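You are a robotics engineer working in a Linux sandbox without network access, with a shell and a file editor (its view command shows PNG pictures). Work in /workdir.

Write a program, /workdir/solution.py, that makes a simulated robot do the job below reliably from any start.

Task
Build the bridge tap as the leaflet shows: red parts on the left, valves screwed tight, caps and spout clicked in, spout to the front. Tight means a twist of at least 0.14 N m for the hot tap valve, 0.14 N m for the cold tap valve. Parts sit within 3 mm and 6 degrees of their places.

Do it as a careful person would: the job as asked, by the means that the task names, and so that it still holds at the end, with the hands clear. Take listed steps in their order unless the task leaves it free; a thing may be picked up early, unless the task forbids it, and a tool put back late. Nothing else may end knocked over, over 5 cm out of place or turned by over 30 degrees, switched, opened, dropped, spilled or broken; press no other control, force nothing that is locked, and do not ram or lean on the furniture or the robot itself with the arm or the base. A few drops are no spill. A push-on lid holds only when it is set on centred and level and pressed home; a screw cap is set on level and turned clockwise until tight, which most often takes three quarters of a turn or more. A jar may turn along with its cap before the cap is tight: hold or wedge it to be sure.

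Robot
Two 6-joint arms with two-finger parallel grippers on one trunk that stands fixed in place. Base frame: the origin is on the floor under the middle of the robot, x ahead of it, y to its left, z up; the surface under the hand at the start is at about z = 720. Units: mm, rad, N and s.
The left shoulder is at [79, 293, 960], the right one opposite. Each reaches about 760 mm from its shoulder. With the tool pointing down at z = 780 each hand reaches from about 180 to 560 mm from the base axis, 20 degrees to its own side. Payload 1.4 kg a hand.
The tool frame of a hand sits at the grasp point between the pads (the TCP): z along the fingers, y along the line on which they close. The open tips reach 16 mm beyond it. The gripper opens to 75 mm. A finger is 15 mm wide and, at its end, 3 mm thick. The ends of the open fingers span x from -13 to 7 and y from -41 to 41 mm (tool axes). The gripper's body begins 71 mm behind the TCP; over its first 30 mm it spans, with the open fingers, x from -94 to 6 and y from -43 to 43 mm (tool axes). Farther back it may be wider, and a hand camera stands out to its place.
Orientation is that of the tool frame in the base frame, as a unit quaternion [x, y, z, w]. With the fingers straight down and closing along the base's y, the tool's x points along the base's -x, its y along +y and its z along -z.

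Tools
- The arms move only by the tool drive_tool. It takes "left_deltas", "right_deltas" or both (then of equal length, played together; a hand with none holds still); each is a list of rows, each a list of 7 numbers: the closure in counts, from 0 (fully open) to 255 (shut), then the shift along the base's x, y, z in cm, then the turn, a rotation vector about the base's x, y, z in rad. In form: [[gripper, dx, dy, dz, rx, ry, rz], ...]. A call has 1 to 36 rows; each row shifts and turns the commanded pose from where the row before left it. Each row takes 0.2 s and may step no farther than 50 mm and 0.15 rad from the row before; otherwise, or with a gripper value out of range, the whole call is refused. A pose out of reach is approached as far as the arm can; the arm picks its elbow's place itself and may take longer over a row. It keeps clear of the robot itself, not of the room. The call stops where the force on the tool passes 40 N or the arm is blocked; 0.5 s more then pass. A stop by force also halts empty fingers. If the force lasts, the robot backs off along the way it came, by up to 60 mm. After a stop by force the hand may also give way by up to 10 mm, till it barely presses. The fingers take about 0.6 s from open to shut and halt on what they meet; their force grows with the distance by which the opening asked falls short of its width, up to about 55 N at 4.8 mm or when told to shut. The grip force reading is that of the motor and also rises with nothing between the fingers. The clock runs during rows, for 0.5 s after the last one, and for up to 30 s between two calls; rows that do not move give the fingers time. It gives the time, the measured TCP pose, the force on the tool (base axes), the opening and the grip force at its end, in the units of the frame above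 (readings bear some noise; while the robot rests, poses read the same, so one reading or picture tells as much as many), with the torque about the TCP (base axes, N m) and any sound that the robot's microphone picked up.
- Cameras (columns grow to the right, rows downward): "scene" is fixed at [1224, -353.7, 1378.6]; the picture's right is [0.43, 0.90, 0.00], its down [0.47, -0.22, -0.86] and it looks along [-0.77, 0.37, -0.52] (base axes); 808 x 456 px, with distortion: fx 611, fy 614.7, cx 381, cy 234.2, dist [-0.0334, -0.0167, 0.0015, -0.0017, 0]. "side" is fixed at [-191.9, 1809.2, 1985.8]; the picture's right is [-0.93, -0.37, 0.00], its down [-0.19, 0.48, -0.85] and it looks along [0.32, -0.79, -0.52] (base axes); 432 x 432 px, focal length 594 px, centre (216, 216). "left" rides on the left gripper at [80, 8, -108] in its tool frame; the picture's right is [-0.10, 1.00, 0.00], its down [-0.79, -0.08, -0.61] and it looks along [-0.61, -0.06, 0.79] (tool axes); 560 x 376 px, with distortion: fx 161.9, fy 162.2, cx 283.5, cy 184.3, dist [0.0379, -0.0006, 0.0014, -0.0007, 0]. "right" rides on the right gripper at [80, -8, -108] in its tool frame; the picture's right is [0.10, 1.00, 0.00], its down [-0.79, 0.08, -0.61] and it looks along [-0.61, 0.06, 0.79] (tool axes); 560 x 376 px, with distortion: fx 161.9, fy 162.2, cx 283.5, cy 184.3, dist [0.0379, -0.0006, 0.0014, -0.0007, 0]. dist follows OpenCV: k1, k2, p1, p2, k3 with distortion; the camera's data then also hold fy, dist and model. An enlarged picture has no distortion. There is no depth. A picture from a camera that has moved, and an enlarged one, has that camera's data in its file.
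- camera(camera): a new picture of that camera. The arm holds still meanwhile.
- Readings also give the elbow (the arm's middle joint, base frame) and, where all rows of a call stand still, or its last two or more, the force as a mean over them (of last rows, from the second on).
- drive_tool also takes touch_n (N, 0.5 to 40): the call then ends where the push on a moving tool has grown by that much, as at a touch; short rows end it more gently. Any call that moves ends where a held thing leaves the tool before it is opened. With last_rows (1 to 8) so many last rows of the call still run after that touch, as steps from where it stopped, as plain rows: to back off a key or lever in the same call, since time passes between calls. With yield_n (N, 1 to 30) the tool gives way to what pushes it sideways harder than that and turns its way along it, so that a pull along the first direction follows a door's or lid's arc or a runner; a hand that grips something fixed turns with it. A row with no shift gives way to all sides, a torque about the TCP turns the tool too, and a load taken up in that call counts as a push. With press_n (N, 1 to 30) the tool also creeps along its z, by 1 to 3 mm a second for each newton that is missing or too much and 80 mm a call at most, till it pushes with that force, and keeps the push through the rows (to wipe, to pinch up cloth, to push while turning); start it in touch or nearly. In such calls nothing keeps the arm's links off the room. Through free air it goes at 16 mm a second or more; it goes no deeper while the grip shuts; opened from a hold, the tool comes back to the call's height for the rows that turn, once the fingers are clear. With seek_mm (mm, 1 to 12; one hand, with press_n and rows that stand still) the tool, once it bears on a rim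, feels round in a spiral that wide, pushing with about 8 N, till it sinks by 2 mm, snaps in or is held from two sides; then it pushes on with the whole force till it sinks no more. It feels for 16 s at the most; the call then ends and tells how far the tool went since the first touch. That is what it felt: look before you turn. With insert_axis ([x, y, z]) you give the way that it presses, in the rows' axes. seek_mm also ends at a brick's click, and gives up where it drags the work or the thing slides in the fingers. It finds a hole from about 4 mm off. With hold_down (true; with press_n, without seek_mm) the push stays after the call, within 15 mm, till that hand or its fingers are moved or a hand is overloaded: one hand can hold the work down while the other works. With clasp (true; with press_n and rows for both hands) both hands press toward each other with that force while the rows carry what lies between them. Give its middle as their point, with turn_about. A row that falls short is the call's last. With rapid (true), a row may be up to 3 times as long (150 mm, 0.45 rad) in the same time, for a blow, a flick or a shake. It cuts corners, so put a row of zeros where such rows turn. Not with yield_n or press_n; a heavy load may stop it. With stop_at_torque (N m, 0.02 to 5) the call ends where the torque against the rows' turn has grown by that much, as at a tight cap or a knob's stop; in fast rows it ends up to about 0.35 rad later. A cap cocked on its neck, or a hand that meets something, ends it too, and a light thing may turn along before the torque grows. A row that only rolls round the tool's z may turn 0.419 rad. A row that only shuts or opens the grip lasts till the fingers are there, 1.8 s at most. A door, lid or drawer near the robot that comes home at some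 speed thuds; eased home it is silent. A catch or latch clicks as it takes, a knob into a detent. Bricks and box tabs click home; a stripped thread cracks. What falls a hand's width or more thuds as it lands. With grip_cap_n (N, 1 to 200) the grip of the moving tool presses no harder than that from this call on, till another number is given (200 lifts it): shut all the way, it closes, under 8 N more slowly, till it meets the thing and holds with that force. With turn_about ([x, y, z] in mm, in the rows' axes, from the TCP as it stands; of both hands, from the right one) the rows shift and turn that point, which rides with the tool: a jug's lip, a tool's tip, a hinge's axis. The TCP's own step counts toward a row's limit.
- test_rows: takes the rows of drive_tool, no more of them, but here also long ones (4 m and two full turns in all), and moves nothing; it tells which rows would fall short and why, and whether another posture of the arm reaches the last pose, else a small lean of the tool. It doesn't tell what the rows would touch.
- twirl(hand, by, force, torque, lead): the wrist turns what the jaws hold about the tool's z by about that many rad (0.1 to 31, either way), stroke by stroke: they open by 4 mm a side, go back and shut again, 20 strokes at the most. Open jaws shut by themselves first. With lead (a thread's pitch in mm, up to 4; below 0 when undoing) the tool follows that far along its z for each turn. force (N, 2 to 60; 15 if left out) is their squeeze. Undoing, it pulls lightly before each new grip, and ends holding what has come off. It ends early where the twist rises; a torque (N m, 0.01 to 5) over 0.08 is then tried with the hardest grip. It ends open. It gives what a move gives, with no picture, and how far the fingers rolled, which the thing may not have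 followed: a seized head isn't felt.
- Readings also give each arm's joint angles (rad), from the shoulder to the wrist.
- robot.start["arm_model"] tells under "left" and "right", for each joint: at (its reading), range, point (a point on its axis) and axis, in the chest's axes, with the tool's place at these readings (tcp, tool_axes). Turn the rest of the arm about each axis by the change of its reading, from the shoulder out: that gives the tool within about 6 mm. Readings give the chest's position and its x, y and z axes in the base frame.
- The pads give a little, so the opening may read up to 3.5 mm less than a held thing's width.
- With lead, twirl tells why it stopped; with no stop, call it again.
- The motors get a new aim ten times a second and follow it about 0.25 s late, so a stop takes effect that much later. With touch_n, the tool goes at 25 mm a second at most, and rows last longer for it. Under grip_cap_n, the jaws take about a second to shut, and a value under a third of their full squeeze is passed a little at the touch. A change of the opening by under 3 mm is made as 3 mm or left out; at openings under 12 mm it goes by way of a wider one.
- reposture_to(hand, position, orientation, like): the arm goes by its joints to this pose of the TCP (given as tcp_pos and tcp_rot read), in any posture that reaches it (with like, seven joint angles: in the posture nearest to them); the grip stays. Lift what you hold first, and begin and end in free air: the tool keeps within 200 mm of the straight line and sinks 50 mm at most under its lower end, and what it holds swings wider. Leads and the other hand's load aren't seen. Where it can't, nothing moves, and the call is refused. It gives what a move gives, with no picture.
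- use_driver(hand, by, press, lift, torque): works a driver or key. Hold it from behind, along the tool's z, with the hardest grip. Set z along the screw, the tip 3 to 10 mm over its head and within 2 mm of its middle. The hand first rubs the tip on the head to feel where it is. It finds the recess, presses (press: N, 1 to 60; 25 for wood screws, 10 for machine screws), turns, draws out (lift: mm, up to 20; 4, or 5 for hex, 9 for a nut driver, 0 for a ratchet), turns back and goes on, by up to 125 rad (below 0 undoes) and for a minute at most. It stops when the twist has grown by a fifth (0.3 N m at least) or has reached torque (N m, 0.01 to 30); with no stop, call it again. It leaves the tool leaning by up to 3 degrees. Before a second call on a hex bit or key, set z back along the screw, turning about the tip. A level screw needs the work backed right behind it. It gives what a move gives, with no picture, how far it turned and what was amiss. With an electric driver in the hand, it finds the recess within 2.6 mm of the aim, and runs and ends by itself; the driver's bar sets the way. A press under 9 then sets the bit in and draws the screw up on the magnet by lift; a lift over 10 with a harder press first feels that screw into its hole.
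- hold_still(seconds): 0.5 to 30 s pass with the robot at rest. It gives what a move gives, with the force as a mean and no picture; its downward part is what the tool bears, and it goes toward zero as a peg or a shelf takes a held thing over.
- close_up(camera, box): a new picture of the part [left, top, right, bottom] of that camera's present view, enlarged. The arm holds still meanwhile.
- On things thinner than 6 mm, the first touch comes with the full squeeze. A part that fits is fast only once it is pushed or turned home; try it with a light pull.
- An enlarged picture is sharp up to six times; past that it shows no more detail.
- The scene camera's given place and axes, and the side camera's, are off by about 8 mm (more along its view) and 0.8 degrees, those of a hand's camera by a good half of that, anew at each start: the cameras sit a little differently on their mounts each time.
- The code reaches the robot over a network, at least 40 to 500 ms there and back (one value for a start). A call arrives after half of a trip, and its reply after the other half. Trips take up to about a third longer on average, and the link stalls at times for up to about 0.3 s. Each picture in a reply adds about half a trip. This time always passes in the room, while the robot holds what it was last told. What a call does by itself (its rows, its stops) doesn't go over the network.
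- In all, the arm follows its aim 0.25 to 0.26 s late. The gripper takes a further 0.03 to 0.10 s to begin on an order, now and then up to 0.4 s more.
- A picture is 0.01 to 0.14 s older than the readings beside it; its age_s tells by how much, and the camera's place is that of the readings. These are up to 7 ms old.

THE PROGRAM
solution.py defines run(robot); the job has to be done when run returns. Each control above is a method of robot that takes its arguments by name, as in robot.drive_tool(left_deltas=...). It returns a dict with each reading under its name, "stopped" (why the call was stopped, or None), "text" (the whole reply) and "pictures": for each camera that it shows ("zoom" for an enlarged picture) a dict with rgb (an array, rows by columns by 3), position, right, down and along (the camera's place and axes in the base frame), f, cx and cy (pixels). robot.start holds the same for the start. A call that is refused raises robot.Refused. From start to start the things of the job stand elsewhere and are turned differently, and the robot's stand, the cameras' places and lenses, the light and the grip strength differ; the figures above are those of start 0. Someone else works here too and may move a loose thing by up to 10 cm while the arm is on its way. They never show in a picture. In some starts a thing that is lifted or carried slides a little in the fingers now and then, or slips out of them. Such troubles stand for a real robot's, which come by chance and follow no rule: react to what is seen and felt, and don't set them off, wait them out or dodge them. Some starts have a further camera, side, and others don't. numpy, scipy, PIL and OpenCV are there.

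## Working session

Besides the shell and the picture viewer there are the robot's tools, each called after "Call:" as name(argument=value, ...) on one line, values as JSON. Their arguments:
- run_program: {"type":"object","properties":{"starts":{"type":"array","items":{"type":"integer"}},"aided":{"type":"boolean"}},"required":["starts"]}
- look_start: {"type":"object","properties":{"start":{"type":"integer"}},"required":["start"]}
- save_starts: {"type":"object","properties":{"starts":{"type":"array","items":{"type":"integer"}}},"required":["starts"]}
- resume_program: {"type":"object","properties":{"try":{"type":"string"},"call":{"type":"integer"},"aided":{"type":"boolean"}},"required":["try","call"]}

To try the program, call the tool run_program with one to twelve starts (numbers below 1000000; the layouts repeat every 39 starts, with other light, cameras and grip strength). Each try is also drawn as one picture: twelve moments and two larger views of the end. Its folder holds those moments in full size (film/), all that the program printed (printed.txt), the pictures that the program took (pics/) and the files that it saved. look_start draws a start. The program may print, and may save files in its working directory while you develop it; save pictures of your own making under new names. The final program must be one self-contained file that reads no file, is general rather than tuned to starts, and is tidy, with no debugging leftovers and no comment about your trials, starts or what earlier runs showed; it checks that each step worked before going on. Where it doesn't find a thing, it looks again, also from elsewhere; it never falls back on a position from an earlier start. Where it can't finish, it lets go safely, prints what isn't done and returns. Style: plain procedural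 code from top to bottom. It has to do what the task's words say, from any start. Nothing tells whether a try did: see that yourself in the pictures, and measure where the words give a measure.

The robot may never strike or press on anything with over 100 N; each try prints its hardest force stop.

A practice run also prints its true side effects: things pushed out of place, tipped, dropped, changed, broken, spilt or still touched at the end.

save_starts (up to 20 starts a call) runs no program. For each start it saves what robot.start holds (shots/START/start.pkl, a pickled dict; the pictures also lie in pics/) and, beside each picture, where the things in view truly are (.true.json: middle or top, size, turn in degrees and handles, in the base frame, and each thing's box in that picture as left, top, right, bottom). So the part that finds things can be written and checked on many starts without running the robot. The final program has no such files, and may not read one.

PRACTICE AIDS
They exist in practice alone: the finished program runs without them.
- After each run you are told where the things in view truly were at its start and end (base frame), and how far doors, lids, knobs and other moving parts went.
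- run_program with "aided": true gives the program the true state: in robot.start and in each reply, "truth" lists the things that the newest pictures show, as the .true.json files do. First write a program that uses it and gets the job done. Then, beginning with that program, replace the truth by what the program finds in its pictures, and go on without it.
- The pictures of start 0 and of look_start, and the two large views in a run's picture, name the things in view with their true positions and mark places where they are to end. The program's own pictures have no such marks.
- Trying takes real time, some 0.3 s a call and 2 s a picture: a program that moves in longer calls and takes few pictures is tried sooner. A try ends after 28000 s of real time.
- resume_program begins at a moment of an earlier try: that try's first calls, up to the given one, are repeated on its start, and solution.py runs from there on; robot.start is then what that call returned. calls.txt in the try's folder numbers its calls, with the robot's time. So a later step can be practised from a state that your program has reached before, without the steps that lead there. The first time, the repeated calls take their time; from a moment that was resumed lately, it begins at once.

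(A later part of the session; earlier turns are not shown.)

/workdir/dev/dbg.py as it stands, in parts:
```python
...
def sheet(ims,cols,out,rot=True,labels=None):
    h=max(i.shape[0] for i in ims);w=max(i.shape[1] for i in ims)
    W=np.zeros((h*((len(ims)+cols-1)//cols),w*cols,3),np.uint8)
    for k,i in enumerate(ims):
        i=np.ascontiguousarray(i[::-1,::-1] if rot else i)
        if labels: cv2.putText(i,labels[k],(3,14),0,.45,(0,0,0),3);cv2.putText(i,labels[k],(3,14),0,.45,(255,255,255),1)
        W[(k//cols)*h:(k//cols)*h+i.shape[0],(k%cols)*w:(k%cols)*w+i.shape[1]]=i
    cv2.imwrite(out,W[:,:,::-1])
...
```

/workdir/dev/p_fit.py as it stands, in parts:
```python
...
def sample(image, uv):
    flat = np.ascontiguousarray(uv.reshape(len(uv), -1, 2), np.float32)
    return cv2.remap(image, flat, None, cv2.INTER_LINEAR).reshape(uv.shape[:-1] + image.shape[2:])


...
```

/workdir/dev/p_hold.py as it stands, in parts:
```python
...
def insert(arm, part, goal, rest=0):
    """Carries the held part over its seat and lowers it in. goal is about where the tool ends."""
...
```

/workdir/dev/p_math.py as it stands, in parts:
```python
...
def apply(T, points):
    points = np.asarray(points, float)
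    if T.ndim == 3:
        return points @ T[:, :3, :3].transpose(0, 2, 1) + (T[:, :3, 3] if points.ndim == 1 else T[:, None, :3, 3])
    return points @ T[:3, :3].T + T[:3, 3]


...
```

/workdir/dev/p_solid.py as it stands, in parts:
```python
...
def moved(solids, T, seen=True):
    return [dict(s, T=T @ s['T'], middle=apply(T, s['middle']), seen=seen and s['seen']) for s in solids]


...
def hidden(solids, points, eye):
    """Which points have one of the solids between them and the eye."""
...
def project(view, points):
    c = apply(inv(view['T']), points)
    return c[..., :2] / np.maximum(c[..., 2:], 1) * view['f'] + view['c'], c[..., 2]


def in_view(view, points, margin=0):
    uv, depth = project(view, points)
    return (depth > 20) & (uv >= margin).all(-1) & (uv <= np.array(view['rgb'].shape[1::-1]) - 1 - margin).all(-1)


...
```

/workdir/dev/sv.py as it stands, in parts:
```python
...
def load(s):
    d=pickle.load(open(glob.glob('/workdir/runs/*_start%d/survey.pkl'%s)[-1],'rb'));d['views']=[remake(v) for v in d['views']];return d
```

```bash
cd /workdir/dev; cat p_work.py p_start.py stub.py hooks.py sv.py; cat ../solution.py
```

```text
from p_hold import *

# ---------------------------------------------------------------- screwing and pressing

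STEM, NUT = 33, 12.5  # how high over a valve's seat the pads take its stem, and its nut
TIGHT = .35  # N m


def round_valve(seat, height, azimuth, pitch):
    return tool_pose(seat[:3, 3] + height * Z, azimuth, pitch) @ pose(-PAD)


def plan_strokes(part):
    """The hand and the tool's lean that give the longest stroke round a valve, and the azimuths of its ends."""
    seat, solids, angles = seat_of(part), surroundings(part), np.radians(np.arange(-120, 121, 5))
    plans = []
    for (hand, arm), pitch in itertools.product(ARMS.items(), np.radians(np.arange(25, 66, 5))):
        good = np.ones(len(angles), bool)
        for height, gap in ((STEM + 6, 26.), (NUT, 42.)):
            poses = np.array([round_valve(seat, height, a, pitch) for a in angles])
            q = joints(arm, poses)
            good &= (comfort(q) > -6) & (q[:, 2] > -.8) & (room(poses, np.full(len(poses), gap), solids)[1] > 2)
        for usable, run in itertools.groupby(range(len(angles)), good.__getitem__):
            run = list(run)
            spare = max(0, len(run) - 27) // 2
            if usable:
                plans.append((min(len(run), 27) + .2 * spare - 6 * pitch, hand, pitch, angles[run[-1] - spare], angles[run[0] + spare]))
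    return max(plans)[1:]


def swing_round(arm, axis, angle, pace, **options):
    """Takes the tool round the upright axis through a point."""
    T = tool(arm)
    poses = np.array([turned(T, Z * angle * t, axis) for t in eased(int(abs(angle) / pace) + 2)])
    path = joints(arm, poses)
    return np.isfinite(path).all() and follow(arm, path, False, **options)


def sight_valve(arm, part):
    """Looks at the valve in its pillar. Gives its height over its seat, and the seat's pose."""
    kind, body = part['kind'], part['base']
    seat = seat_of(part)
    view = look(arm, apply(seat, [(x, y, z) for x in (-18, 18) for y in (-18, 18) for z in (-22, 36)]), 3)
    work = moved(placed(body), inv(seat))
    S, share = seek(work, seat, [view], [3, 3, 3, .004, .004, .004], np.zeros(3), view['hand'] + placed(part), 7)
    prior = pose(S[:3, 3] + (part['T'] - seat)[2, 3] * Z, part['T'][:3, :3])
    screens = view['hand'] + moved(work, S)
    T, found = max((fit(kind['solids'], prior @ spin(a), [view], [.15, .15, 2, .004, .004, .2], None, screens, 10)[:2]
                    for a in np.radians([0, -20, 20])), key=lambda f: f[1])
    show(view, [(work, S), (kind['solids'], T)], 'valve %.2f %.2f h %.2f yaw %.1f' % (share, found, (T - S)[2, 3], np.degrees(heading(T[:3, 0])) % 60))  # dev
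    part['T'] = shifted(T, (seat - S)[:3, 3])
    return (T - S)[2, 3], S


def azimuth_of(arm):
    return heading(tool(arm)[:3, 1]) - np.pi / 2


def run_down(arm, part, pitch, first, last):
    """Turns the valve in by its stem, stroke by stroke. Tells whether it came down to its seat."""
    heights = []
    while len(heights) < 30:
        height, seat = sight_valve(arm, part)
        heights.append(height)
        if height < .6 or len(heights) > 4 and heights[-5] - height < .5:
            break
        steer(arm, round_valve(seat, STEM + height, first, pitch), (2.2, 3, .035, .08), tries=4)
        set_gap(arm, 0)
        swing_round(arm, seat[:3, 3], last - first, .085, push=np.r_[-1.5 * Z, 0, 0, 0])
        set_gap(arm, 24)
        back = [round_valve(seat, STEM + height, last + (first - last) * t, pitch) for t in eased(int((first - last) / .12) + 2)]
        follow(arm, joints(arm, np.array(back)))
    return heights[-1] < 1.5


def tighten(arm, part, pitch, first, last):
    """Turns the valve by the flats of its nut till the torque stops it and it goes no farther."""
    flats, middle = np.pi / 6, (first + last) / 2 + .15
    set_gap(arm, 42)
    for attempt in range(10):
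        height, seat = sight_valve(arm, part)
        goal = round_valve(seat, NUT + height, middle + wrap(heading(part['T'][:3, 0]) + flats - middle, np.pi / 3), pitch)
        if np.linalg.norm((tool(arm) - goal)[:3, 3]) > 6 or abs(azimuth_of(arm) - heading(goal[:3, 2])) > .06:
            glide(arm, shifted(goal, 7 * Z))
            steer(arm, shifted(goal, 7 * Z), (2, 3, .03, .05), tries=3)
            glide(arm, goal, 4, learn=False)
        steer(arm, goal, (1.6, 1.6, .03, .04), tries=5)
        set_gap(arm, 0)
        gap, before, stopped = arm['gap'], azimuth_of(arm), False
        if gap > 24.6:
            flats += np.pi / 6
        elif gap > 20:
            swing_round(arm, seat[:3, 3], -.5, .016, stop_at_torque=TIGHT)
            stopped = 'torque' in str(WORLD['stopped'])
        gone = before - azimuth_of(arm)
        log('tighten gap', gap, 'stopped', stopped, 'gone', np.degrees(gone))  # dev
        set_gap(arm, 42)
        if stopped and gone < .06:
            return sight_valve(arm, part)[0] < 1.2
    return False


def screw(part):
    hand, pitch, first, last = plan_strokes(part)
    log('strokes', hand, np.degrees([pitch, first, last]))  # dev
    arm = take_turn(hand)
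    arm['grip'] = int(255 * (1 - 24 / 75))
    goal = round_valve(seat_of(part), STEM + 6, first, pitch)
    travel(arm, shifted(goal, 35 * Z))
    glide(arm, goal, 6)
    done = run_down(arm, part, pitch, first, last) and tighten(arm, part, pitch, first, last)
    glide(arm, shifted(tool(arm), 65 * Z), 8, learn=False)
    return done


def press(arm, point, force):
    """Pushes a point of the tool straight down with about this force (N), and eases off. Tells whether it clicked."""
    q, push = arm['q'], -force * np.r_[Z, np.cross(tool(arm)[:3, :3] @ point, Z)]
    side = np.array([0, 1, 1, 1, 0, 0])
    aims = [command(arm, q, side * (share > 0), share * push) for share in (.2, .4, .6, .75, .9, 1, 1, 1, .7, .4, .15, 0, 0)]
    send(arm, aims)
    log('press', force, (arm['q'] - q) * 1000, 'command', aims[5], WORLD['reply']['text'][-200:].split('\n')[-1])  # dev
    return WORLD['clicked']
from p_work import *

# ---------------------------------------------------------------- the first looks

def list_parts():
    """The parts in the leaflet's order, each with its seat on the deck or on the body."""
    def part(name, kind, base, y, z):
        return dict(name=name, kind=KINDS[kind], base=base, seat=pose([0, y, z]), T=None, seated=False)

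    body = part('body', 'body', None, 0, 12)
    parts = [part('left flange', 'flange', None, 90, 0), part('right flange', 'flange', None, -90, 0), body]
    for kind, z in (('valve', 70), ('shroud', 70), ('handle', 94), ('cap', 110)):
        parts += [part('hot ' + kind, kind, body, 90, z), part('cold ' + kind, kind, body, -90, z)]
    return parts + [part('bush', 'bush', body, 0, 52), part('spout', 'spout', body, 0, 63.5)]


def deck_viewpoints(arm, count):
    """Tool poses, as unlike in their joints as can be, from which the whole deck shows under the fingers."""
    D, side = WORLD['deck'], np.sign(arm['hub'][1])
    corners = apply(D, [(x, y, 0) for x in (-55, 55) for y in (-140, 140)])
    found = []
    for x, y, z, turn, pitch, roll in itertools.product((-230, -150, -70, 0), (-40, 60, 150, 240), (150, 220),
                                                        (-.4, 0, .4), (0, .35, .7), (-.35, .35)):
        p = apply(D, [x, side * y, z])
        T = tool_pose(p, (heading(D[:3, 3] - p + 100 * X) + heading(p - arm['hub'])) / 2 + turn, pitch) @ spin(roll)
        q, uv = joints(arm, T), pixels(arm, T @ arm['lens'], corners) / arm['size']
        if comfort(q) > -4 and (uv > .05).all() and (uv < [.95, .5]).all() and np.ptp(uv[:, 0]) > .2:
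            found.append((q * [3, 2, 2, 1.5, 1, 1], T))
    spots = np.array([q for q, _ in found])
    chosen = [np.linalg.norm(spots - spots.mean(0), axis=1).argmin()]
    while len(chosen) < count:
        chosen.append(np.linalg.norm(spots[:, None] - spots[chosen], axis=2).min(1).argmax())
    for k in range(1, count):
        chosen[k:] = sorted(chosen[k:], key=lambda i: np.linalg.norm(spots[i] - spots[chosen[k - 1]]))
    return [found[k][1] for k in chosen]


def learn_arms():
    """Calibrates each arm and its camera on the deck."""
    for hand in ARMS:
        arm = take_turn(hand)
        for goal in deck_viewpoints(arm, 7):
            travel(arm, goal)
            if sight_deck(arm, 18 if arm['sightings'] else 45) and len(arm['sightings']) in (1, 2, 4):
                calibrate()
        calibrate()
from p_start import *
import hooks
def truth_pose(kind,t):
    c=np.array(t['centre'],float);yaw=np.radians(t['yaw'])
    if kind=='spout': return pose(c+[59,107,0],rot([np.pi/2,0,0]))
    if kind=='valve': return pose(c-[0,0,14],rot([0,0,yaw]))
    return pose(c-[0,0,t['size'][2]/2],rot([0,0,yaw+(np.pi/2 if kind=='body' else 0)]))
def survey_stub(truth):
    key={'flange':'deck flange','body':'bridge body','hot valve':'hot tap valve','cold valve':'cold tap valve','shroud':'valve shroud','handle':'cross handle','hot cap':'hot index cap','cold cap':'cold index cap','bush':'spout bush','spout':'swan neck spout'}
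    dk=np.array([t['centre'] for t in truth if 'oak' in t['name']][0])-[0,0,2];left=sorted(truth,key=lambda t:-t['centre'][1])
    for p in WORLD['parts']:
        kind=p['name'].split()[-1];n=key.get(p['name'],key.get(kind));t=[t for t in left if t['name']==n][0];left.remove(t)
        p['T']=WORLD['deck']@pose(-dk)@truth_pose(kind,t)
    P={p['name']:p for p in WORLD['parts']}
    WORLD['rests']=moved([box(-20,20,-50,50,-22,0,False)],pose((P['hot valve']['T']+P['cold valve']['T'])[:3,3]/2))+moved([box(-16,16,-22,-10,50,60,False),box(-145,20,-22,-10,138,148,False)],P['spout']['T'])
import numpy as np, os, pickle, cv2, time
S=dict(calls=0,n=0,file=None,t=0,quiet=False)
np.set_printoptions(precision=2,suppress=True,linewidth=200)
def log(*a):
    if S['quiet']: return
    s='[%d %.0f] '%(S['calls'],S['t'])+' '.join(('%.2f'%x if isinstance(x,(float,np.floating)) else str(x)) for x in a)
    if S['file']: S['file'].write(s+'\n');S['file'].flush()
    else: print(s)
def show(view,items,label):
    S['n']+=1;log('#%d'%S['n'],label)
    if not S['file']: return
    import dbg
    os.makedirs('v',exist_ok=True)
    im=np.ascontiguousarray(dbg.draw(view,items,view.get('hand',()) if 'fingers' not in label else (),gap=7)[::-1,::-1])
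    for c,w in(((0,0,0),3),((255,255,255),1)): cv2.putText(im,'%d %s'%(S['n'],label),(3,14),0,.45,c,w)
    cv2.imwrite('v/%03d.jpg'%S['n'],im[:,:,::-1],[1,88])
    keep={k:v for k,v in view.items() if k in('T','f','c','q','tool','gap')};keep['call']=S['calls']
    pickle.dump((dict(keep,png=cv2.imencode('.png',view['rgb'].astype(np.uint8))[1]),[T for _,T in items],label),open('v/%03d.pkl'%S['n'],'wb'))
def trace(arm,before,goal,side,aim,learn,rows):
    if S['file']:
        with open('trace.pkl','ab') as f: pickle.dump(dict(call=S['calls'],hand=arm['hand'],before=before,goal=goal,side=side,aim=aim,learn=learn,rows=rows,q=arm['q'],load=arm['load'],part=arm.get('part') and arm['part']['name'],slack=arm['slack'],force=arm['force']),f)
def mark(tag):
    import p_arm,p_parts
    log('MARK',tag,'cpu %.0f'%time.process_time())
    if not S['file']: return
    os.makedirs('m',exist_ok=True)
    W={k:v for k,v in p_arm.WORLD.items() if k not in('robot','reply','views')}
    class P(pickle.Pickler):
        def persistent_id(s,o):
            for k,v in p_parts.KINDS.items():
                if o is v: return k
    with open('m/%04d.pkl'%S['calls'],'wb') as f: P(f).dump((W,p_arm.ARMS,S['n'],tag))
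def restore(path,robot=None):
    import p_arm,p_parts
    class U(pickle.Unpickler):
        def persistent_load(s,k): return p_parts.KINDS[k]
    W,A,S['n'],tag=U(open(path,'rb')).load()
    p_arm.WORLD.update(W,robot=robot);p_arm.ARMS.update(A);[a.update(aim0=a['aim']) for a in A.values()];S['calls']=int(os.path.basename(path)[:4])
class Proxy:
    def __init__(s,robot): s.r=robot;s.start=robot.start;s.Refused=robot.Refused;S['file']=open('log.txt','w');S['truth']=robot.start.get('truth')
    def __getattr__(s,k):
        f=getattr(s.r,k)
        def call(**o):
            r=f(**o);S['calls']+=1;S['t']=r.get('time_s',S['t'])
            if 'truth' in r and r['truth']: S['truth']=r['truth']
            extra=[l for l in r['text'].split('\n') if not l.startswith(('left','right','chest','time','stops so far'))]
            if k!='close_up' and (extra or r.get('stopped')): log('REPLY',extra,[r[h+x] for h in('left','right') for x in('_contact_force','_torque')] if r.get('stopped') else '',[x for x in r if 'sound' in x])
            return r
        return call
import sys;sys.path.insert(0,'/workdir/dev')
from stub import *
import pickle,glob,dbg
STARTS=[1, 8, 12, 14, 18, 20, 24, 26, 27, 32, 34, 37]
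def remake(v):
    T=v['T'];w=make_view(dict(rgb=cv2.imdecode(v['png'],1),position=T[:3,3],right=T[:3,0],down=T[:3,1],along=T[:3,2],f=v['f'],cx=v['c'][0]+.5,cy=v['c'][1]+.5))
    w.update({k:x for k,x in v.items() if k not in('png',)});w['hand']=moved(make_gripper(75),v['tool'],False);w['arm']=v.get('hand');return w
def load(s):
    d=pickle.load(open(glob.glob('/workdir/runs/*_start%d/survey.pkl'%s)[-1],'rb'));d['views']=[remake(v) for v in d['views']];return d
import sys; sys.path.insert(0,'/workdir/dev')
from stub import *
import pickle
def keep(view,**k):
    return dict({x:view[x] for x in('T','f','c','q','tool')},png=cv2.imencode('.png',view['rgb'].astype(np.uint8))[1],truth=hooks.S['truth'],**k)
def run(robot):
    robot=hooks.Proxy(robot)
    set_up_arms(robot);set_up_cameras(robot)
    out=[]
    WORLD.update(deck=pose([600,0,768]),parts=list_parts(),rests=[])
    for arm in ARMS.values():
        park(arm);sight_fingers(arm)
    arm=ARMS['left'];travel(arm,tool_pose([350,60,1000],-.1,.45))
    out.append(keep(look(arm,np.array([(x,y,768) for x in(470,760) for y in(-280,300)]),0),what='first',hand='left'))
    truth=hooks.S['truth']
    WORLD['deck']=pose(np.array([t['centre'] for t in truth+robot.start['truth'] if 'oak' in t['name']][0])-[0,0,2])
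    learn_arms()
    D=WORLD['deck'][:3,3]
    for hand,dy in (('right',-60),('right',-300),('left',60),('left',300)):
        arm=take_turn(hand);y=D[1]+dy
        travel(arm,tool_pose([330,y,990],heading(np.array([330,y,0])-arm['hub'])*.3,.2))
        seen={}
        for x0,x1 in((240,480),(460,D[0]+150)):
            out.append(keep(look(arm,np.array([(x,y+s,730) for x in(x0,x1) for s in(-200,200)]),0),what='over',hand=hand,at=dy))
            for t in hooks.S['truth']: seen[t['name'],tuple(t['centre'])]=t
        for t in seen.values():
            if abs(t['centre'][1]-y)<170 and not any(w in t['name'] for w in('oak','board','leaflet')):
                r=max(t['size'])/2*.9
                out.append(keep(look(arm,np.array(t['centre'])+r*np.r_[np.eye(3)[:2],-np.eye(3)[:2]],15),what='zoom',hand=hand,at=dy,thing=t))
    pickle.dump(dict(views=out,deck=WORLD['deck'],arms={h:{k:a[k] for k in('errors','lens','mount','optics','size')} for h,a in ARMS.items()}),open('survey.pkl','wb'))
```

```bash
cd /workdir/dev; cat exp_insert.py fake.py dbg.py; cat ../lay.py; python3 ../lay.py | head -120
```

```text
import sys; sys.path.insert(0,'/workdir/dev')
from stub import *
def run(robot):
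    robot=hooks.Proxy(robot)
    set_up_arms(robot);set_up_cameras(robot)
    truth=robot.start['truth']
    WORLD.update(deck=pose(np.array([t['centre'] for t in truth if 'oak' in t['name']][0])-[0,0,2]),parts=list_parts(),rests=[])
    survey_stub(truth)
    for arm in ARMS.values():
        park(arm);sight_fingers(arm)
    learn_arms();survey_stub(truth)
    for part in WORLD['parts'][:5]:
        mark(part['name'])
        solids=surroundings(part)
        s1,p1=rate_holds(part,part['T'],RISE,solids);s2,p2=rate_holds(part,seat_of(part),part['kind']['clear']+18,solids,s1)
        score,hand,k=best_hold(s1,s2);log('plan',part['name'],score,hand,k,s1[hand][k],s2[hand][k])
        if score<-99: continue
        arm=take_turn(hand)
        if not pick(arm,part,p1[hand][k],part['kind']['widths'][k]): break
        ok=insert(arm,part,p2[hand][k],5.5 if 'valve' in part['name'] else 0);log('inserted',ok)
        mark('in '+part['name'])
        let_go(arm);part['seated']=True;part['T']=seat_of(part)
        sight_part(arm,part,4)
    mark('end')
"""kinematic stand-in for the robot, to catch crashes"""
import sys,os,pickle,numpy as np,runpy
sys.path.insert(0,'/workdir');sys.path.insert(0,'/workdir/dev')
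import lay
from p_arm import *
class Fake:
    class Refused(Exception): pass
    def __init__(s,n):
        os.chdir('/workdir');s.start=pickle.load(open('shots/%d/start.pkl'%n,'rb'));s.start['truth']=lay.truth(n);s.t=0;s.gap=dict(left=75,right=75)
        s.T={h:pose(s.start[h+'_tcp_pos'],Rotation.from_quat(s.start[h+'_tcp_rot']).as_matrix()) for h in s.gap}
        s.q={h:inverse(s.arm(h),s.T[h]) for h in s.gap}
        os.makedirs('/tmp/fake',exist_ok=True);os.chdir('/tmp/fake')
    def arm(s,h): return dict(hub=np.array([60,300 if h=='left' else -300,960.]))
    synced=False
    def drive_tool(s,**o):
        if not s.synced:
            s.synced=True
            for h,a in ARMS.items(): s.q[h]=a['q'];s.T[h]=a.get('aim0',s.T[h])
        for h in s.gap:
            for r in o.get(h+'_deltas',[]):
                s.T[h]=pose(s.T[h][:3,3]+np.array(r[1:4])*10,rot(r[4:])@s.T[h][:3,:3]);s.t+=.2
                c=inverse(s.arm(h),s.T[h]);a=dict(ARMS[h],slack=np.zeros((2,6)));s.q[h]=np.clip(s.q[h],2*c-command(a,c,1),2*c-command(a,c,-1))
                s.gap[h]=75*(1-r[0]/255) if r[0]<255 else (s.gap[h]-17 if s.was[h]<255 else s.gap[h]);s.was[h]=r[0]
        s.t+=.8;r=dict(text='time',stopped=None,time_s=s.t)
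        for h in s.gap:
            q=s.q[h]*SIGNS[h]+ZERO;r[h+'_joint angles']=np.insert(q,2,0);r[h+'_tcp_pos']=forward(s.arm(h),s.q[h])[0][:3,3];r[h+'_finger_gap']=s.gap[h];r[h+'_contact_force']=[0,0,0];r[h+'_torque']=[0,0,0]
        return r
    was=dict(left=0,right=0)
    def reposture_to(s,**o): raise s.Refused()
    def close_up(s,camera,box):
        p=dict(s.start['pictures'][camera]);k=560/(box[2]-box[0]);p.update(f=p['f']*k,cx=(p['cx']-box[0])*k,cy=(p['cy']-box[1])*k,rgb=p['rgb']*0+100);s.t+=.3
        return dict(text='',stopped=None,time_s=s.t,pictures=dict(zoom=p))
if __name__=='__main__':
    import p_fit,p_see,p_hold
    ff=lambda solids,T,views,*a,**k:(p_fit.fit(solids,T,views,*a,**k)[0],.7,np.zeros(6))
    p_see.fit=p_hold.fit=ff
    p_see.slide=lambda *a,**k:[]
    runpy.run_path('/workdir/solution.py')['run'](Fake(int(sys.argv[1])))
from p_fit import *
import pickle,glob
def draw(view,items,screens=(),scale=1,gap=3):
    im=cv2.resize(view['rgb'].astype(np.uint8),None,fx=scale,fy=scale,interpolation=cv2.INTER_CUBIC)
    for k,(sol,T) in enumerate(items):
        p,t=outline(sol,T,view,screens,gap=gap)
        for u,v in (project(view,apply(T,p))[0]+.5)*scale-.5:
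            cv2.circle(im,(int(u*16),int(v*16)),10,[(0,255,255),(255,0,255),(0,255,0),(0,0,255)][k%4],-1,cv2.LINE_AA,4)
    return im
def sheet(ims,cols,out,rot=True,labels=None):
    h=max(i.shape[0] for i in ims);w=max(i.shape[1] for i in ims)
    W=np.zeros((h*((len(ims)+cols-1)//cols),w*cols,3),np.uint8)
    for k,i in enumerate(ims):
        i=np.ascontiguousarray(i[::-1,::-1] if rot else i)
        if labels: cv2.putText(i,labels[k],(3,14),0,.45,(0,0,0),3);cv2.putText(i,labels[k],(3,14),0,.45,(255,255,255),1)
        W[(k//cols)*h:(k//cols)*h+i.shape[0],(k%cols)*w:(k%cols)*w+i.shape[1]]=i
    cv2.imwrite(out,W[:,:,::-1])
def crop(im,uv,size):
    x,y=int(uv[0]-size/2),int(uv[1]-size/2)
    return cv2.warpAffine(im,np.float32([[1,0,-x],[0,1,-y]]),(size,size))
import json,pickle,numpy as np
def truth(s):
    T={}
    for c in ['scene','left','right','side']:
        try: d=json.load(open(f'shots/{s}/pics/000_{c}.true.json'))
        except: continue
        for t in d['things']: T[(t['name'],tuple(t['centre']))]=t
    return [T[k] for k in sorted(T)]
if __name__=='__main__':
  for s in range(39):
    T=truth(s); d=pickle.load(open(f'shots/{s}/start.pkl','rb'))
    g=lambda n:[t for t in T if t['name']==n]
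    f=lambda t:'(%d,%d,%d%s)'%(*t['centre'],(' T%d'%t['tilt']) if t['tilt'] else '')
    b=(g('bridge body')+[T[0]])[0]
    print(s,len(T),'deck',*map(f,g('oak tap deck')),'body',f(b),b['yaw'],'fl',*map(f,g('deck flange')),'sh',*map(f,g('valve shroud')),'h',*map(f,g('cross handle')),'bush',*map(f,g('spout bush')),'cap',*map(f,g('hot index cap')+g('cold index cap')), 'side' in d['pictures'])
  File "/workdir/dev/../lay.py", line 11, in <module>
    T=truth(s); d=pickle.load(open(f'shots/{s}/start.pkl','rb'))
                              ~~~~^^^^^^^^^^^^^^^^^^^^^^^^^^^^^
FileNotFoundError: [Errno 2] No such file or directory: 'shots/0/start.pkl'
```

View /workdir/start0/pics/000_scene.png

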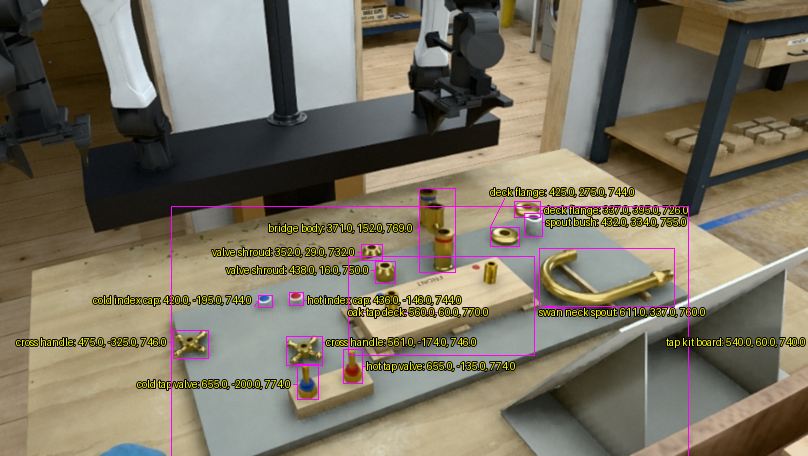

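```bash
cd /workdir; python3 lay.py; cd dev; cat > /tmp/a.py <<'E'
import sys;sys.path.insert(0,'/workdir/dev')
from sv import *
ims=[]
for s in (8,26):
    d=load(s)
    ims+=[v['rgb'].astype(np.uint8) for v in d['views'] if v['what']!='zoom'][:9]
dbg.sheet([cv2.resize(i,None,fx=.9,fy=.9,interpolation=cv2.INTER_AREA) for i in ims[:9]],3,'/tmp/o.jpg')
E
python3 /tmp/a.py
```

```text
0 15 deck (560,60,770) body (371,152,769 T6) 160.0 fl (337,395,726) (425,275,744) sh (352,29,732) (438,16,750) h (475,-325,746) (561,-174,746) bush (432,334,755) cap (436,-146,744) (420,-195,744) True
1 15 deck (560,60,770) body (330,5,769 T6) 179.0 fl (323,248,726) (363,374,738 T29) sh (335,-83,732) (507,-203,750) h (334,113,728) (453,-297,746) bush (419,229,755) cap (400,-151,744) (420,-195,744) True
2 15 deck (560,110,770) body (337,229,759) 80.0 fl (392,444,744) (443,227,744) sh (349,41,732) (351,-22,732) h (454,-260,746) (541,-88,746) bush (339,378,737) cap (420,-85,744) (435,-159,744) True
3 15 deck (560,10,770) body (452,-29,777) -88.0 fl (341,222,726) (437,407,744) sh (342,-139,732) (574,-197,750) h (329,51,728) (395,-310,746) bush (322,131,737) cap (420,-185,744) (431,-229,744) True
4 15 deck (560,10,770) body (428,-25,777) -114.0 fl (332,313,726) (481,218,744) sh (575,-255,750) (575,-185,750) h (342,-200,728) (496,-333,746) bush (353,148,737) cap (420,-185,744) (419,-259,744) True
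5 15 deck (560,110,770) body (327,55,769 T6) -6.0 fl (320,236,726) (457,482,744) sh (465,-55,750) (473,-116,750) h (333,-54,728) (484,-272,746) bush (325,324,737) cap (420,-85,744) (420,-145,744) True
6 15 deck (610,10,770) body (374,-28,769 T6) -18.0 fl (400,137,735 T21) (451,402,744) sh (377,-140,732) (386,-238,732) h (545,-290,746) (645,-192,746) bush (436,267,755) cap (477,-165,744) (470,-245,744) True
7 15 deck (560,-90,770) body (336,-106,769 T6) 150.0 fl (352,14,735 T22) (443,301,744) sh (349,-214,732) (597,-313,750) h (492,-458,746) (519,-275,746) bush (482,158,755) cap (420,-285,744) (424,-359,744) True
8 15 deck (560,10,770) body (373,-60,769 T6) -1.0 fl (431,342,744) (432,131,744) sh (318,-208,732 T180) (355,-1,732) h (368,-129,743 T41) (439,-362,746) bush (321,129,737) cap (433,-197,744) (422,-261,744) True
9 15 deck (560,10,770) body (438,-38,777) -71.0 fl (325,5,726) (403,369,744) sh (340,-248,732) (529,-265,750) h (430,-325,746) (495,-195,746) bush (383,215,755) cap (420,-185,744) (420,-245,744) True
10 15 deck (560,10,770) body (350,75,769 T6) 180.0 fl (353,364,735 T22) (435,252,744) sh (321,-258,732) (611,-162,750) h (393,-82,746) (458,-315,746) bush (362,213,737) cap (420,-185,744) (432,-229,744) True
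11 15 deck (560,110,770) body (318,41,769 T6) 135.0 fl (402,427,744) (458,67,744) sh (325,-147,732) (603,-140,750) h (456,-218,746) (495,-95,746) bush (410,262,755) cap (401,-91,744) (420,-145,744) True
12 15 deck (560,10,770) body (428,10,777) -90.0 fl (348,162,735 T20) (407,340,744) sh (328,-57,732) (603,-217,750) h (357,-133,736 T24) (431,-313,746) bush (356,274,737) cap (420,-185,744) (429,-230,744) True
13 15 deck (610,60,770) body (386,84,759) 92.0 fl (401,423,735 T21) (485,212,744) sh (490,-46,750) (633,-192,750) h (374,-162,728) (461,-301,746) bush (384,240,737) cap (470,-135,744) (453,-178,744) True
14 15 deck (560,110,770) body (428,110,777) -90.0 fl (414,495,744) (415,273,744) sh (495,-157,750) (592,-163,750) h (355,-119,735 T32) (427,-269,746) bush (264,122,734 T83) cap (437,-71,744) (420,-145,744) True
15 15 deck (560,-40,770) body (428,-40,777) -90.0 fl (348,290,726) (459,234,744) sh (328,-16,732) (491,-252,750) h (324,-135,728) (432,-388,746) bush (463,161,755) cap (420,-235,744) (420,-295,744) True
16 15 deck (560,-90,770) body (428,-90,777) -90.0 fl (337,86,726) (439,240,744) sh (313,-371,732 T180) (511,-318,750) h (357,-182,735 T33) (498,-460,746) bush (327,6,737) cap (402,-274,744) (420,-345,744) True
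17 15 deck (560,60,770) body (377,152,769 T6) 10.0 fl (354,370,736 T22) (382,260,744) sh (353,51,732) (547,-150,750) h (335,-157,728) (463,-262,746) bush (438,346,755) cap (420,-135,744) (420,-195,744) True
18 15 deck (660,-40,770) body (446,-8,769 T6) -113.0 fl (422,184,726) (516,338,744) sh (513,-165,750) (572,-306,750) h (453,-251,735 T21) (510,-389,746) bush (496,186,755) cap (520,-235,744) (520,-295,744) True
19 15 deck (610,60,770) body (393,-60,759) -81.0 fl (435,397,744) (489,225,744) sh (487,-76,750) (621,-141,750) h (492,-279,746) (539,-164,746) bush (400,193,737) cap (470,-135,744) (470,-195,744) True
20 15 deck (560,60,770) body (428,60,777) -90.0 fl (364,364,738 T30) (389,290,744) sh (327,125,732 T180) (359,29,741 T37) h (409,-266,746) (486,-132,746) bush (361,227,737) cap (420,-135,744) (420,-195,744) True
21 15 deck (610,-90,770) body (374,-6,769 T6) -167.0 fl (409,106,737 T25) (493,253,744) sh (439,-202,750) (625,-355,750) h (523,-447,746) (545,-295,746) bush (506,83,755) cap (451,-282,744) (470,-345,744) True
22 15 deck (560,60,770) body (327,-5,769 T6) -41.0 fl (385,427,744) (386,274,744) sh (354,-212,740 T30) (575,-135,750) h (492,-255,746) (504,-136,746) bush (447,125,755) cap (420,-135,744) (420,-195,744) True
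23 15 deck (560,-40,770) body (345,-113,769 T6) -168.0 fl (339,274,726) (403,-9,744) sh (511,-251,750) (596,-287,750) h (323,-290,728) (472,-351,746) bush (433,177,755) cap (420,-235,744) (402,-290,744) True
24 15 deck (560,60,770) body (428,60,777) -90.0 fl (360,405,737 T27) (423,299,744) sh (521,-144,750) (606,-180,750) h (349,-87,734 T28) (493,-319,746) bush (296,118,737 T180) cap (438,-126,744) (420,-195,744) True
25 15 deck (560,110,770) body (365,54,769 T6) 114.0 fl (347,260,726) (454,418,744) sh (314,-174,732 T180) (610,-81,750) h (456,-250,746) (495,-95,746) bush (473,112,755) cap (420,-85,744) (420,-145,744) True
26 15 deck (660,10,770) body (389,9,738 T90) -72.0 fl (425,266,726) (557,321,744) sh (426,-142,732) (454,-222,732) h (523,-359,746) (546,-86,746) bush (493,171,755) cap (520,-185,744) (520,-245,744) True
27 15 deck (560,-90,770) body (285,-124,738 T90) 77.0 fl (334,244,726) (438,-152,744) sh (479,-325,750) (541,-361,750) h (352,-350,734 T30) (437,-469,746) bush (461,0,755) cap (420,-285,744) (420,-345,744) True
28 15 deck (560,-40,770) body (346,80,769 T6) -173.0 fl (360,280,737 T26) (472,201,744) sh (331,-150,732) (526,-315,750) h (425,-391,746) (447,-146,746) bush (345,-60,737) cap (420,-235,744) (420,-295,744) True
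29 15 deck (610,10,770) body (404,43,769 T6) -149.0 fl (470,388,744) (507,291,744) sh (402,-165,732) (641,-254,750) h (538,-317,746) (545,-195,746) bush (399,284,737) cap (470,-185,744) (470,-245,744) True
30 15 deck (610,10,770) body (413,12,769 T6) -118.0 fl (435,347,744) (488,251,744) sh (407,-254,740 T35) (627,-272,750) h (536,-188,746) (541,-328,746) bush (375,197,737) cap (457,-186,744) (470,-245,744) True
31 15 deck (560,-40,770) body (293,46,738 T90) -116.0 fl (335,187,726) (354,296,736 T23) sh (492,-221,750) (540,-306,750) h (341,-189,728) (483,-393,746) bush (461,58,755) cap (437,-232,744) (446,-305,744) True
32 13 deck body (306,149,738 T90) -69.0 fl (487,18,744) (499,452,744) sh (531,-192,750) (631,-127,750) h (387,-5,728) (521,-275,746) bush (507,113,755) cap (475,-154,744) (470,-195,744) True
33 15 deck (560,60,770) body (343,34,769 T6) 5.0 fl (429,211,744) (434,430,744) sh (352,-132,732) (611,-183,750) h (441,-65,746) (460,-293,746) bush (360,218,737) cap (420,-135,744) (434,-179,744) True
34 15 deck (560,10,770) body (344,44,769 T6) 42.0 fl (369,349,741 T38) (370,234,742 T40) sh (341,-89,732) (575,-255,750) h (331,-219,728) (406,-326,746) bush (462,-90,755) cap (420,-185,744) (420,-245,744) True
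35 15 deck (610,-40,770) body (417,24,769 T6) -150.0 fl (378,210,726) (496,314,744) sh (398,-130,732) (399,-228,732) h (495,-400,746) (630,-309,746) bush (446,134,755) cap (470,-235,744) (487,-313,744) True
36 15 deck (560,10,770) body (295,84,738 T90) -87.0 fl (327,292,726) (421,355,744) sh (515,-214,750) (575,-185,750) h (342,-231,728) (458,-336,746) bush (405,281,755) cap (420,-185,744) (420,-245,744) True
37 15 deck (610,-90,770) body (388,-21,769 T6) 139.0 fl (440,120,744) (452,236,744) sh (394,-226,732) (405,-335,740 T32) h (514,-450,746) (631,-352,746) bush (505,146,755) cap (470,-285,744) (486,-326,744) True
38 15 deck (560,-90,770) body (348,-144,769 T6) -14.0 fl (428,290,744) (489,180,744) sh (482,-372,750) (572,-346,750) h (327,-254,728) (398,-412,746) bush (354,88,737) cap (430,-274,744) (420,-345,744) True
```

View /tmp/o.jpg

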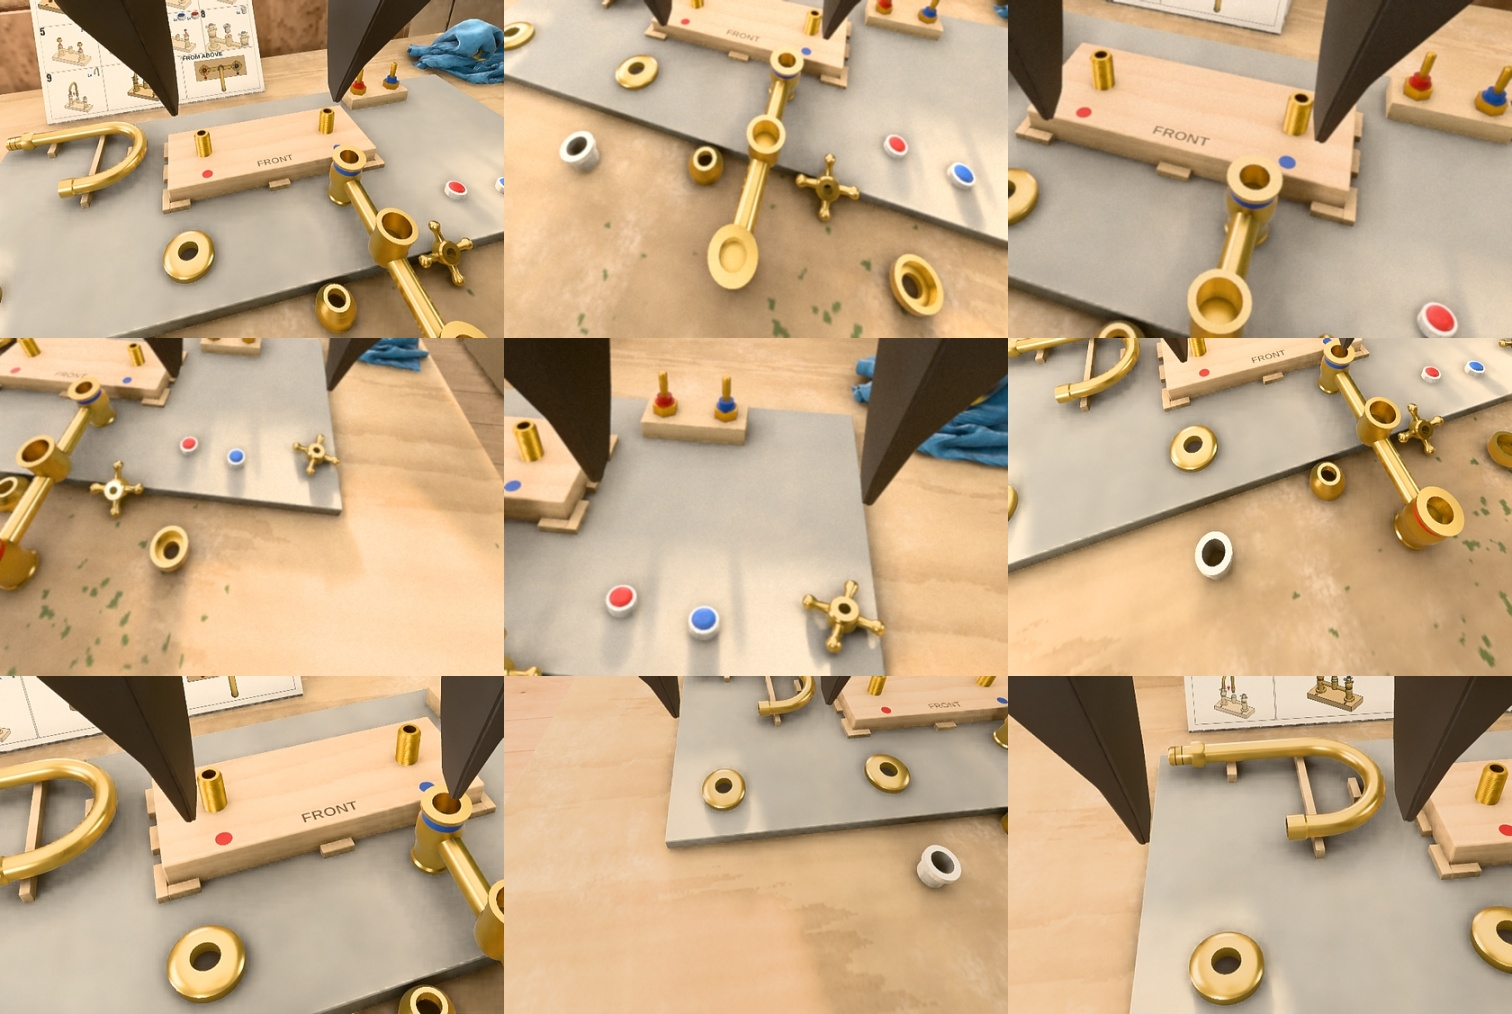

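```bash
cd /workdir/dev; cat > p_find.py <<'E'
from p_work import *

# ---------------------------------------------------------------- finding the loose parts

BOARD_MIDDLE, BOARD_HALF = np.array([-20, 0]), np.array([165, 400])
CELL = 2.0  # mm, of the plans drawn from pictures


def tints(view):
    """Maps of how yellow, red, blue and green a picture is, and how bright."""
    if 'tints' not in view:
        r, g, b = cv2.split(np.log(cv2.GaussianBlur(view['rgb'], (0, 0), 1) + 12))
        view['tints'] = cv2.merge([(g - b) - .6 * (r - g), (r - g) - .6 * (g - b), b - r, g - r])
    return view['tints']


def over_board(points):
    """How far inside the board's edge points are (below 0: outside), and the way out over the nearest edge."""
    D = WORLD['deck']
    p = apply(inv(D), points)[..., :2] - BOARD_MIDDLE
    inside = BOARD_HALF - np.abs(p)
    return inside.min(-1), (np.sign(p) * (inside == inside.min(-1, keepdims=True))) @ D[:3, :2].T


def find_spots(view, known, middle, half):
    """Points in a zone where the picture shows something that is not known, the plainest first."""
    x, y = np.meshgrid(*(np.arange(m - h, m + h, CELL) for m, h in zip(middle, half)), indexing='ij')
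    points = np.stack([x, y, np.full(x.shape, WORLD['deck'][2, 3] + BOARD + 3)], -1)
    uv = project(view, points)[0]
    tint = tints(view)
    tone = np.log(cv2.GaussianBlur(view['rgb'], (0, 0), 1) + 25)
    layers = cv2.merge([tone.mean(2), tint[..., 0] * 1.5, np.maximum(tint[..., 1], 0)])
    plan = sample(layers, uv)
    dx, dy = cv2.Sobel(plan, -1, 1, 0, scale=.125), cv2.Sobel(plan, -1, 0, 1, scale=.125)
    blur = lambda a: cv2.GaussianBlur(a, (0, 0), 7 / CELL)
    free = in_view(view, points, 3)
    free &= ~hidden(known, points.reshape(-1, 3), view['T'][:3, 3]).reshape(x.shape)
    green = sample(tint, uv)
    free &= ~((green[..., 3] > -.07) & (green[..., 0] > .2) & (sample(tone.mean(2), uv) < np.median(tone) - .15))
    free = cv2.erode(free.astype(np.uint8), np.ones((5, 5))) > 0
    size = (dx * dx + dy * dy).sum(2)
    weight = free / (size + .08 ** 2)
    xx, yy, xy = (blur((a * b).sum(2) * weight) for a, b in ((dx, dx), (dy, dy), (dx, dy)))
    busy = (xx + yy) / 2 - np.hypot((xx - yy) / 2, xy)
    busy = cv2.GaussianBlur(busy, (0, 0), 5 / CELL)
    return points, busy, free, sample(view['rgb'], uv)
E
cat > /tmp/a.py <<'E'
import sys;sys.path.insert(0,'/workdir/dev')
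from sv import *
from p_find import *
import time
ims=[]
for s in map(int,sys.argv[1:]):
    d=load(s);WORLD['deck']=D=d['deck']
    for v in [v for v in d['views'] if v['what']=='over'][::2]:
        t=time.time()
        p,b,f,rgb=find_spots(v,v['hand']+moved(DECK+BENCH[2:3],D),[400,D[1,3]+v['at']],[170,220])
        print(time.time()-t,b.max())
        im=np.r_[rgb*(.5+.5*f[...,None]),np.repeat(np.clip(b*800,0,255)[...,None],3,2)].astype(np.uint8)
        ims.append(cv2.resize(im,None,fx=1.6,fy=1.6))
dbg.sheet(ims,4,'/tmp/o.jpg')
E
python3 /tmp/a.py 8 14
```

```text
0.05118417739868164 0.356543
0.04852437973022461 0.32996675
0.0529475212097168 0.3670387
0.051429033279418945 0.27258545
0.05310487747192383 0.37579814
0.05119800567626953 0.36190605
0.05269646644592285 0.29694864
0.0485684871673584 0.28965166
```

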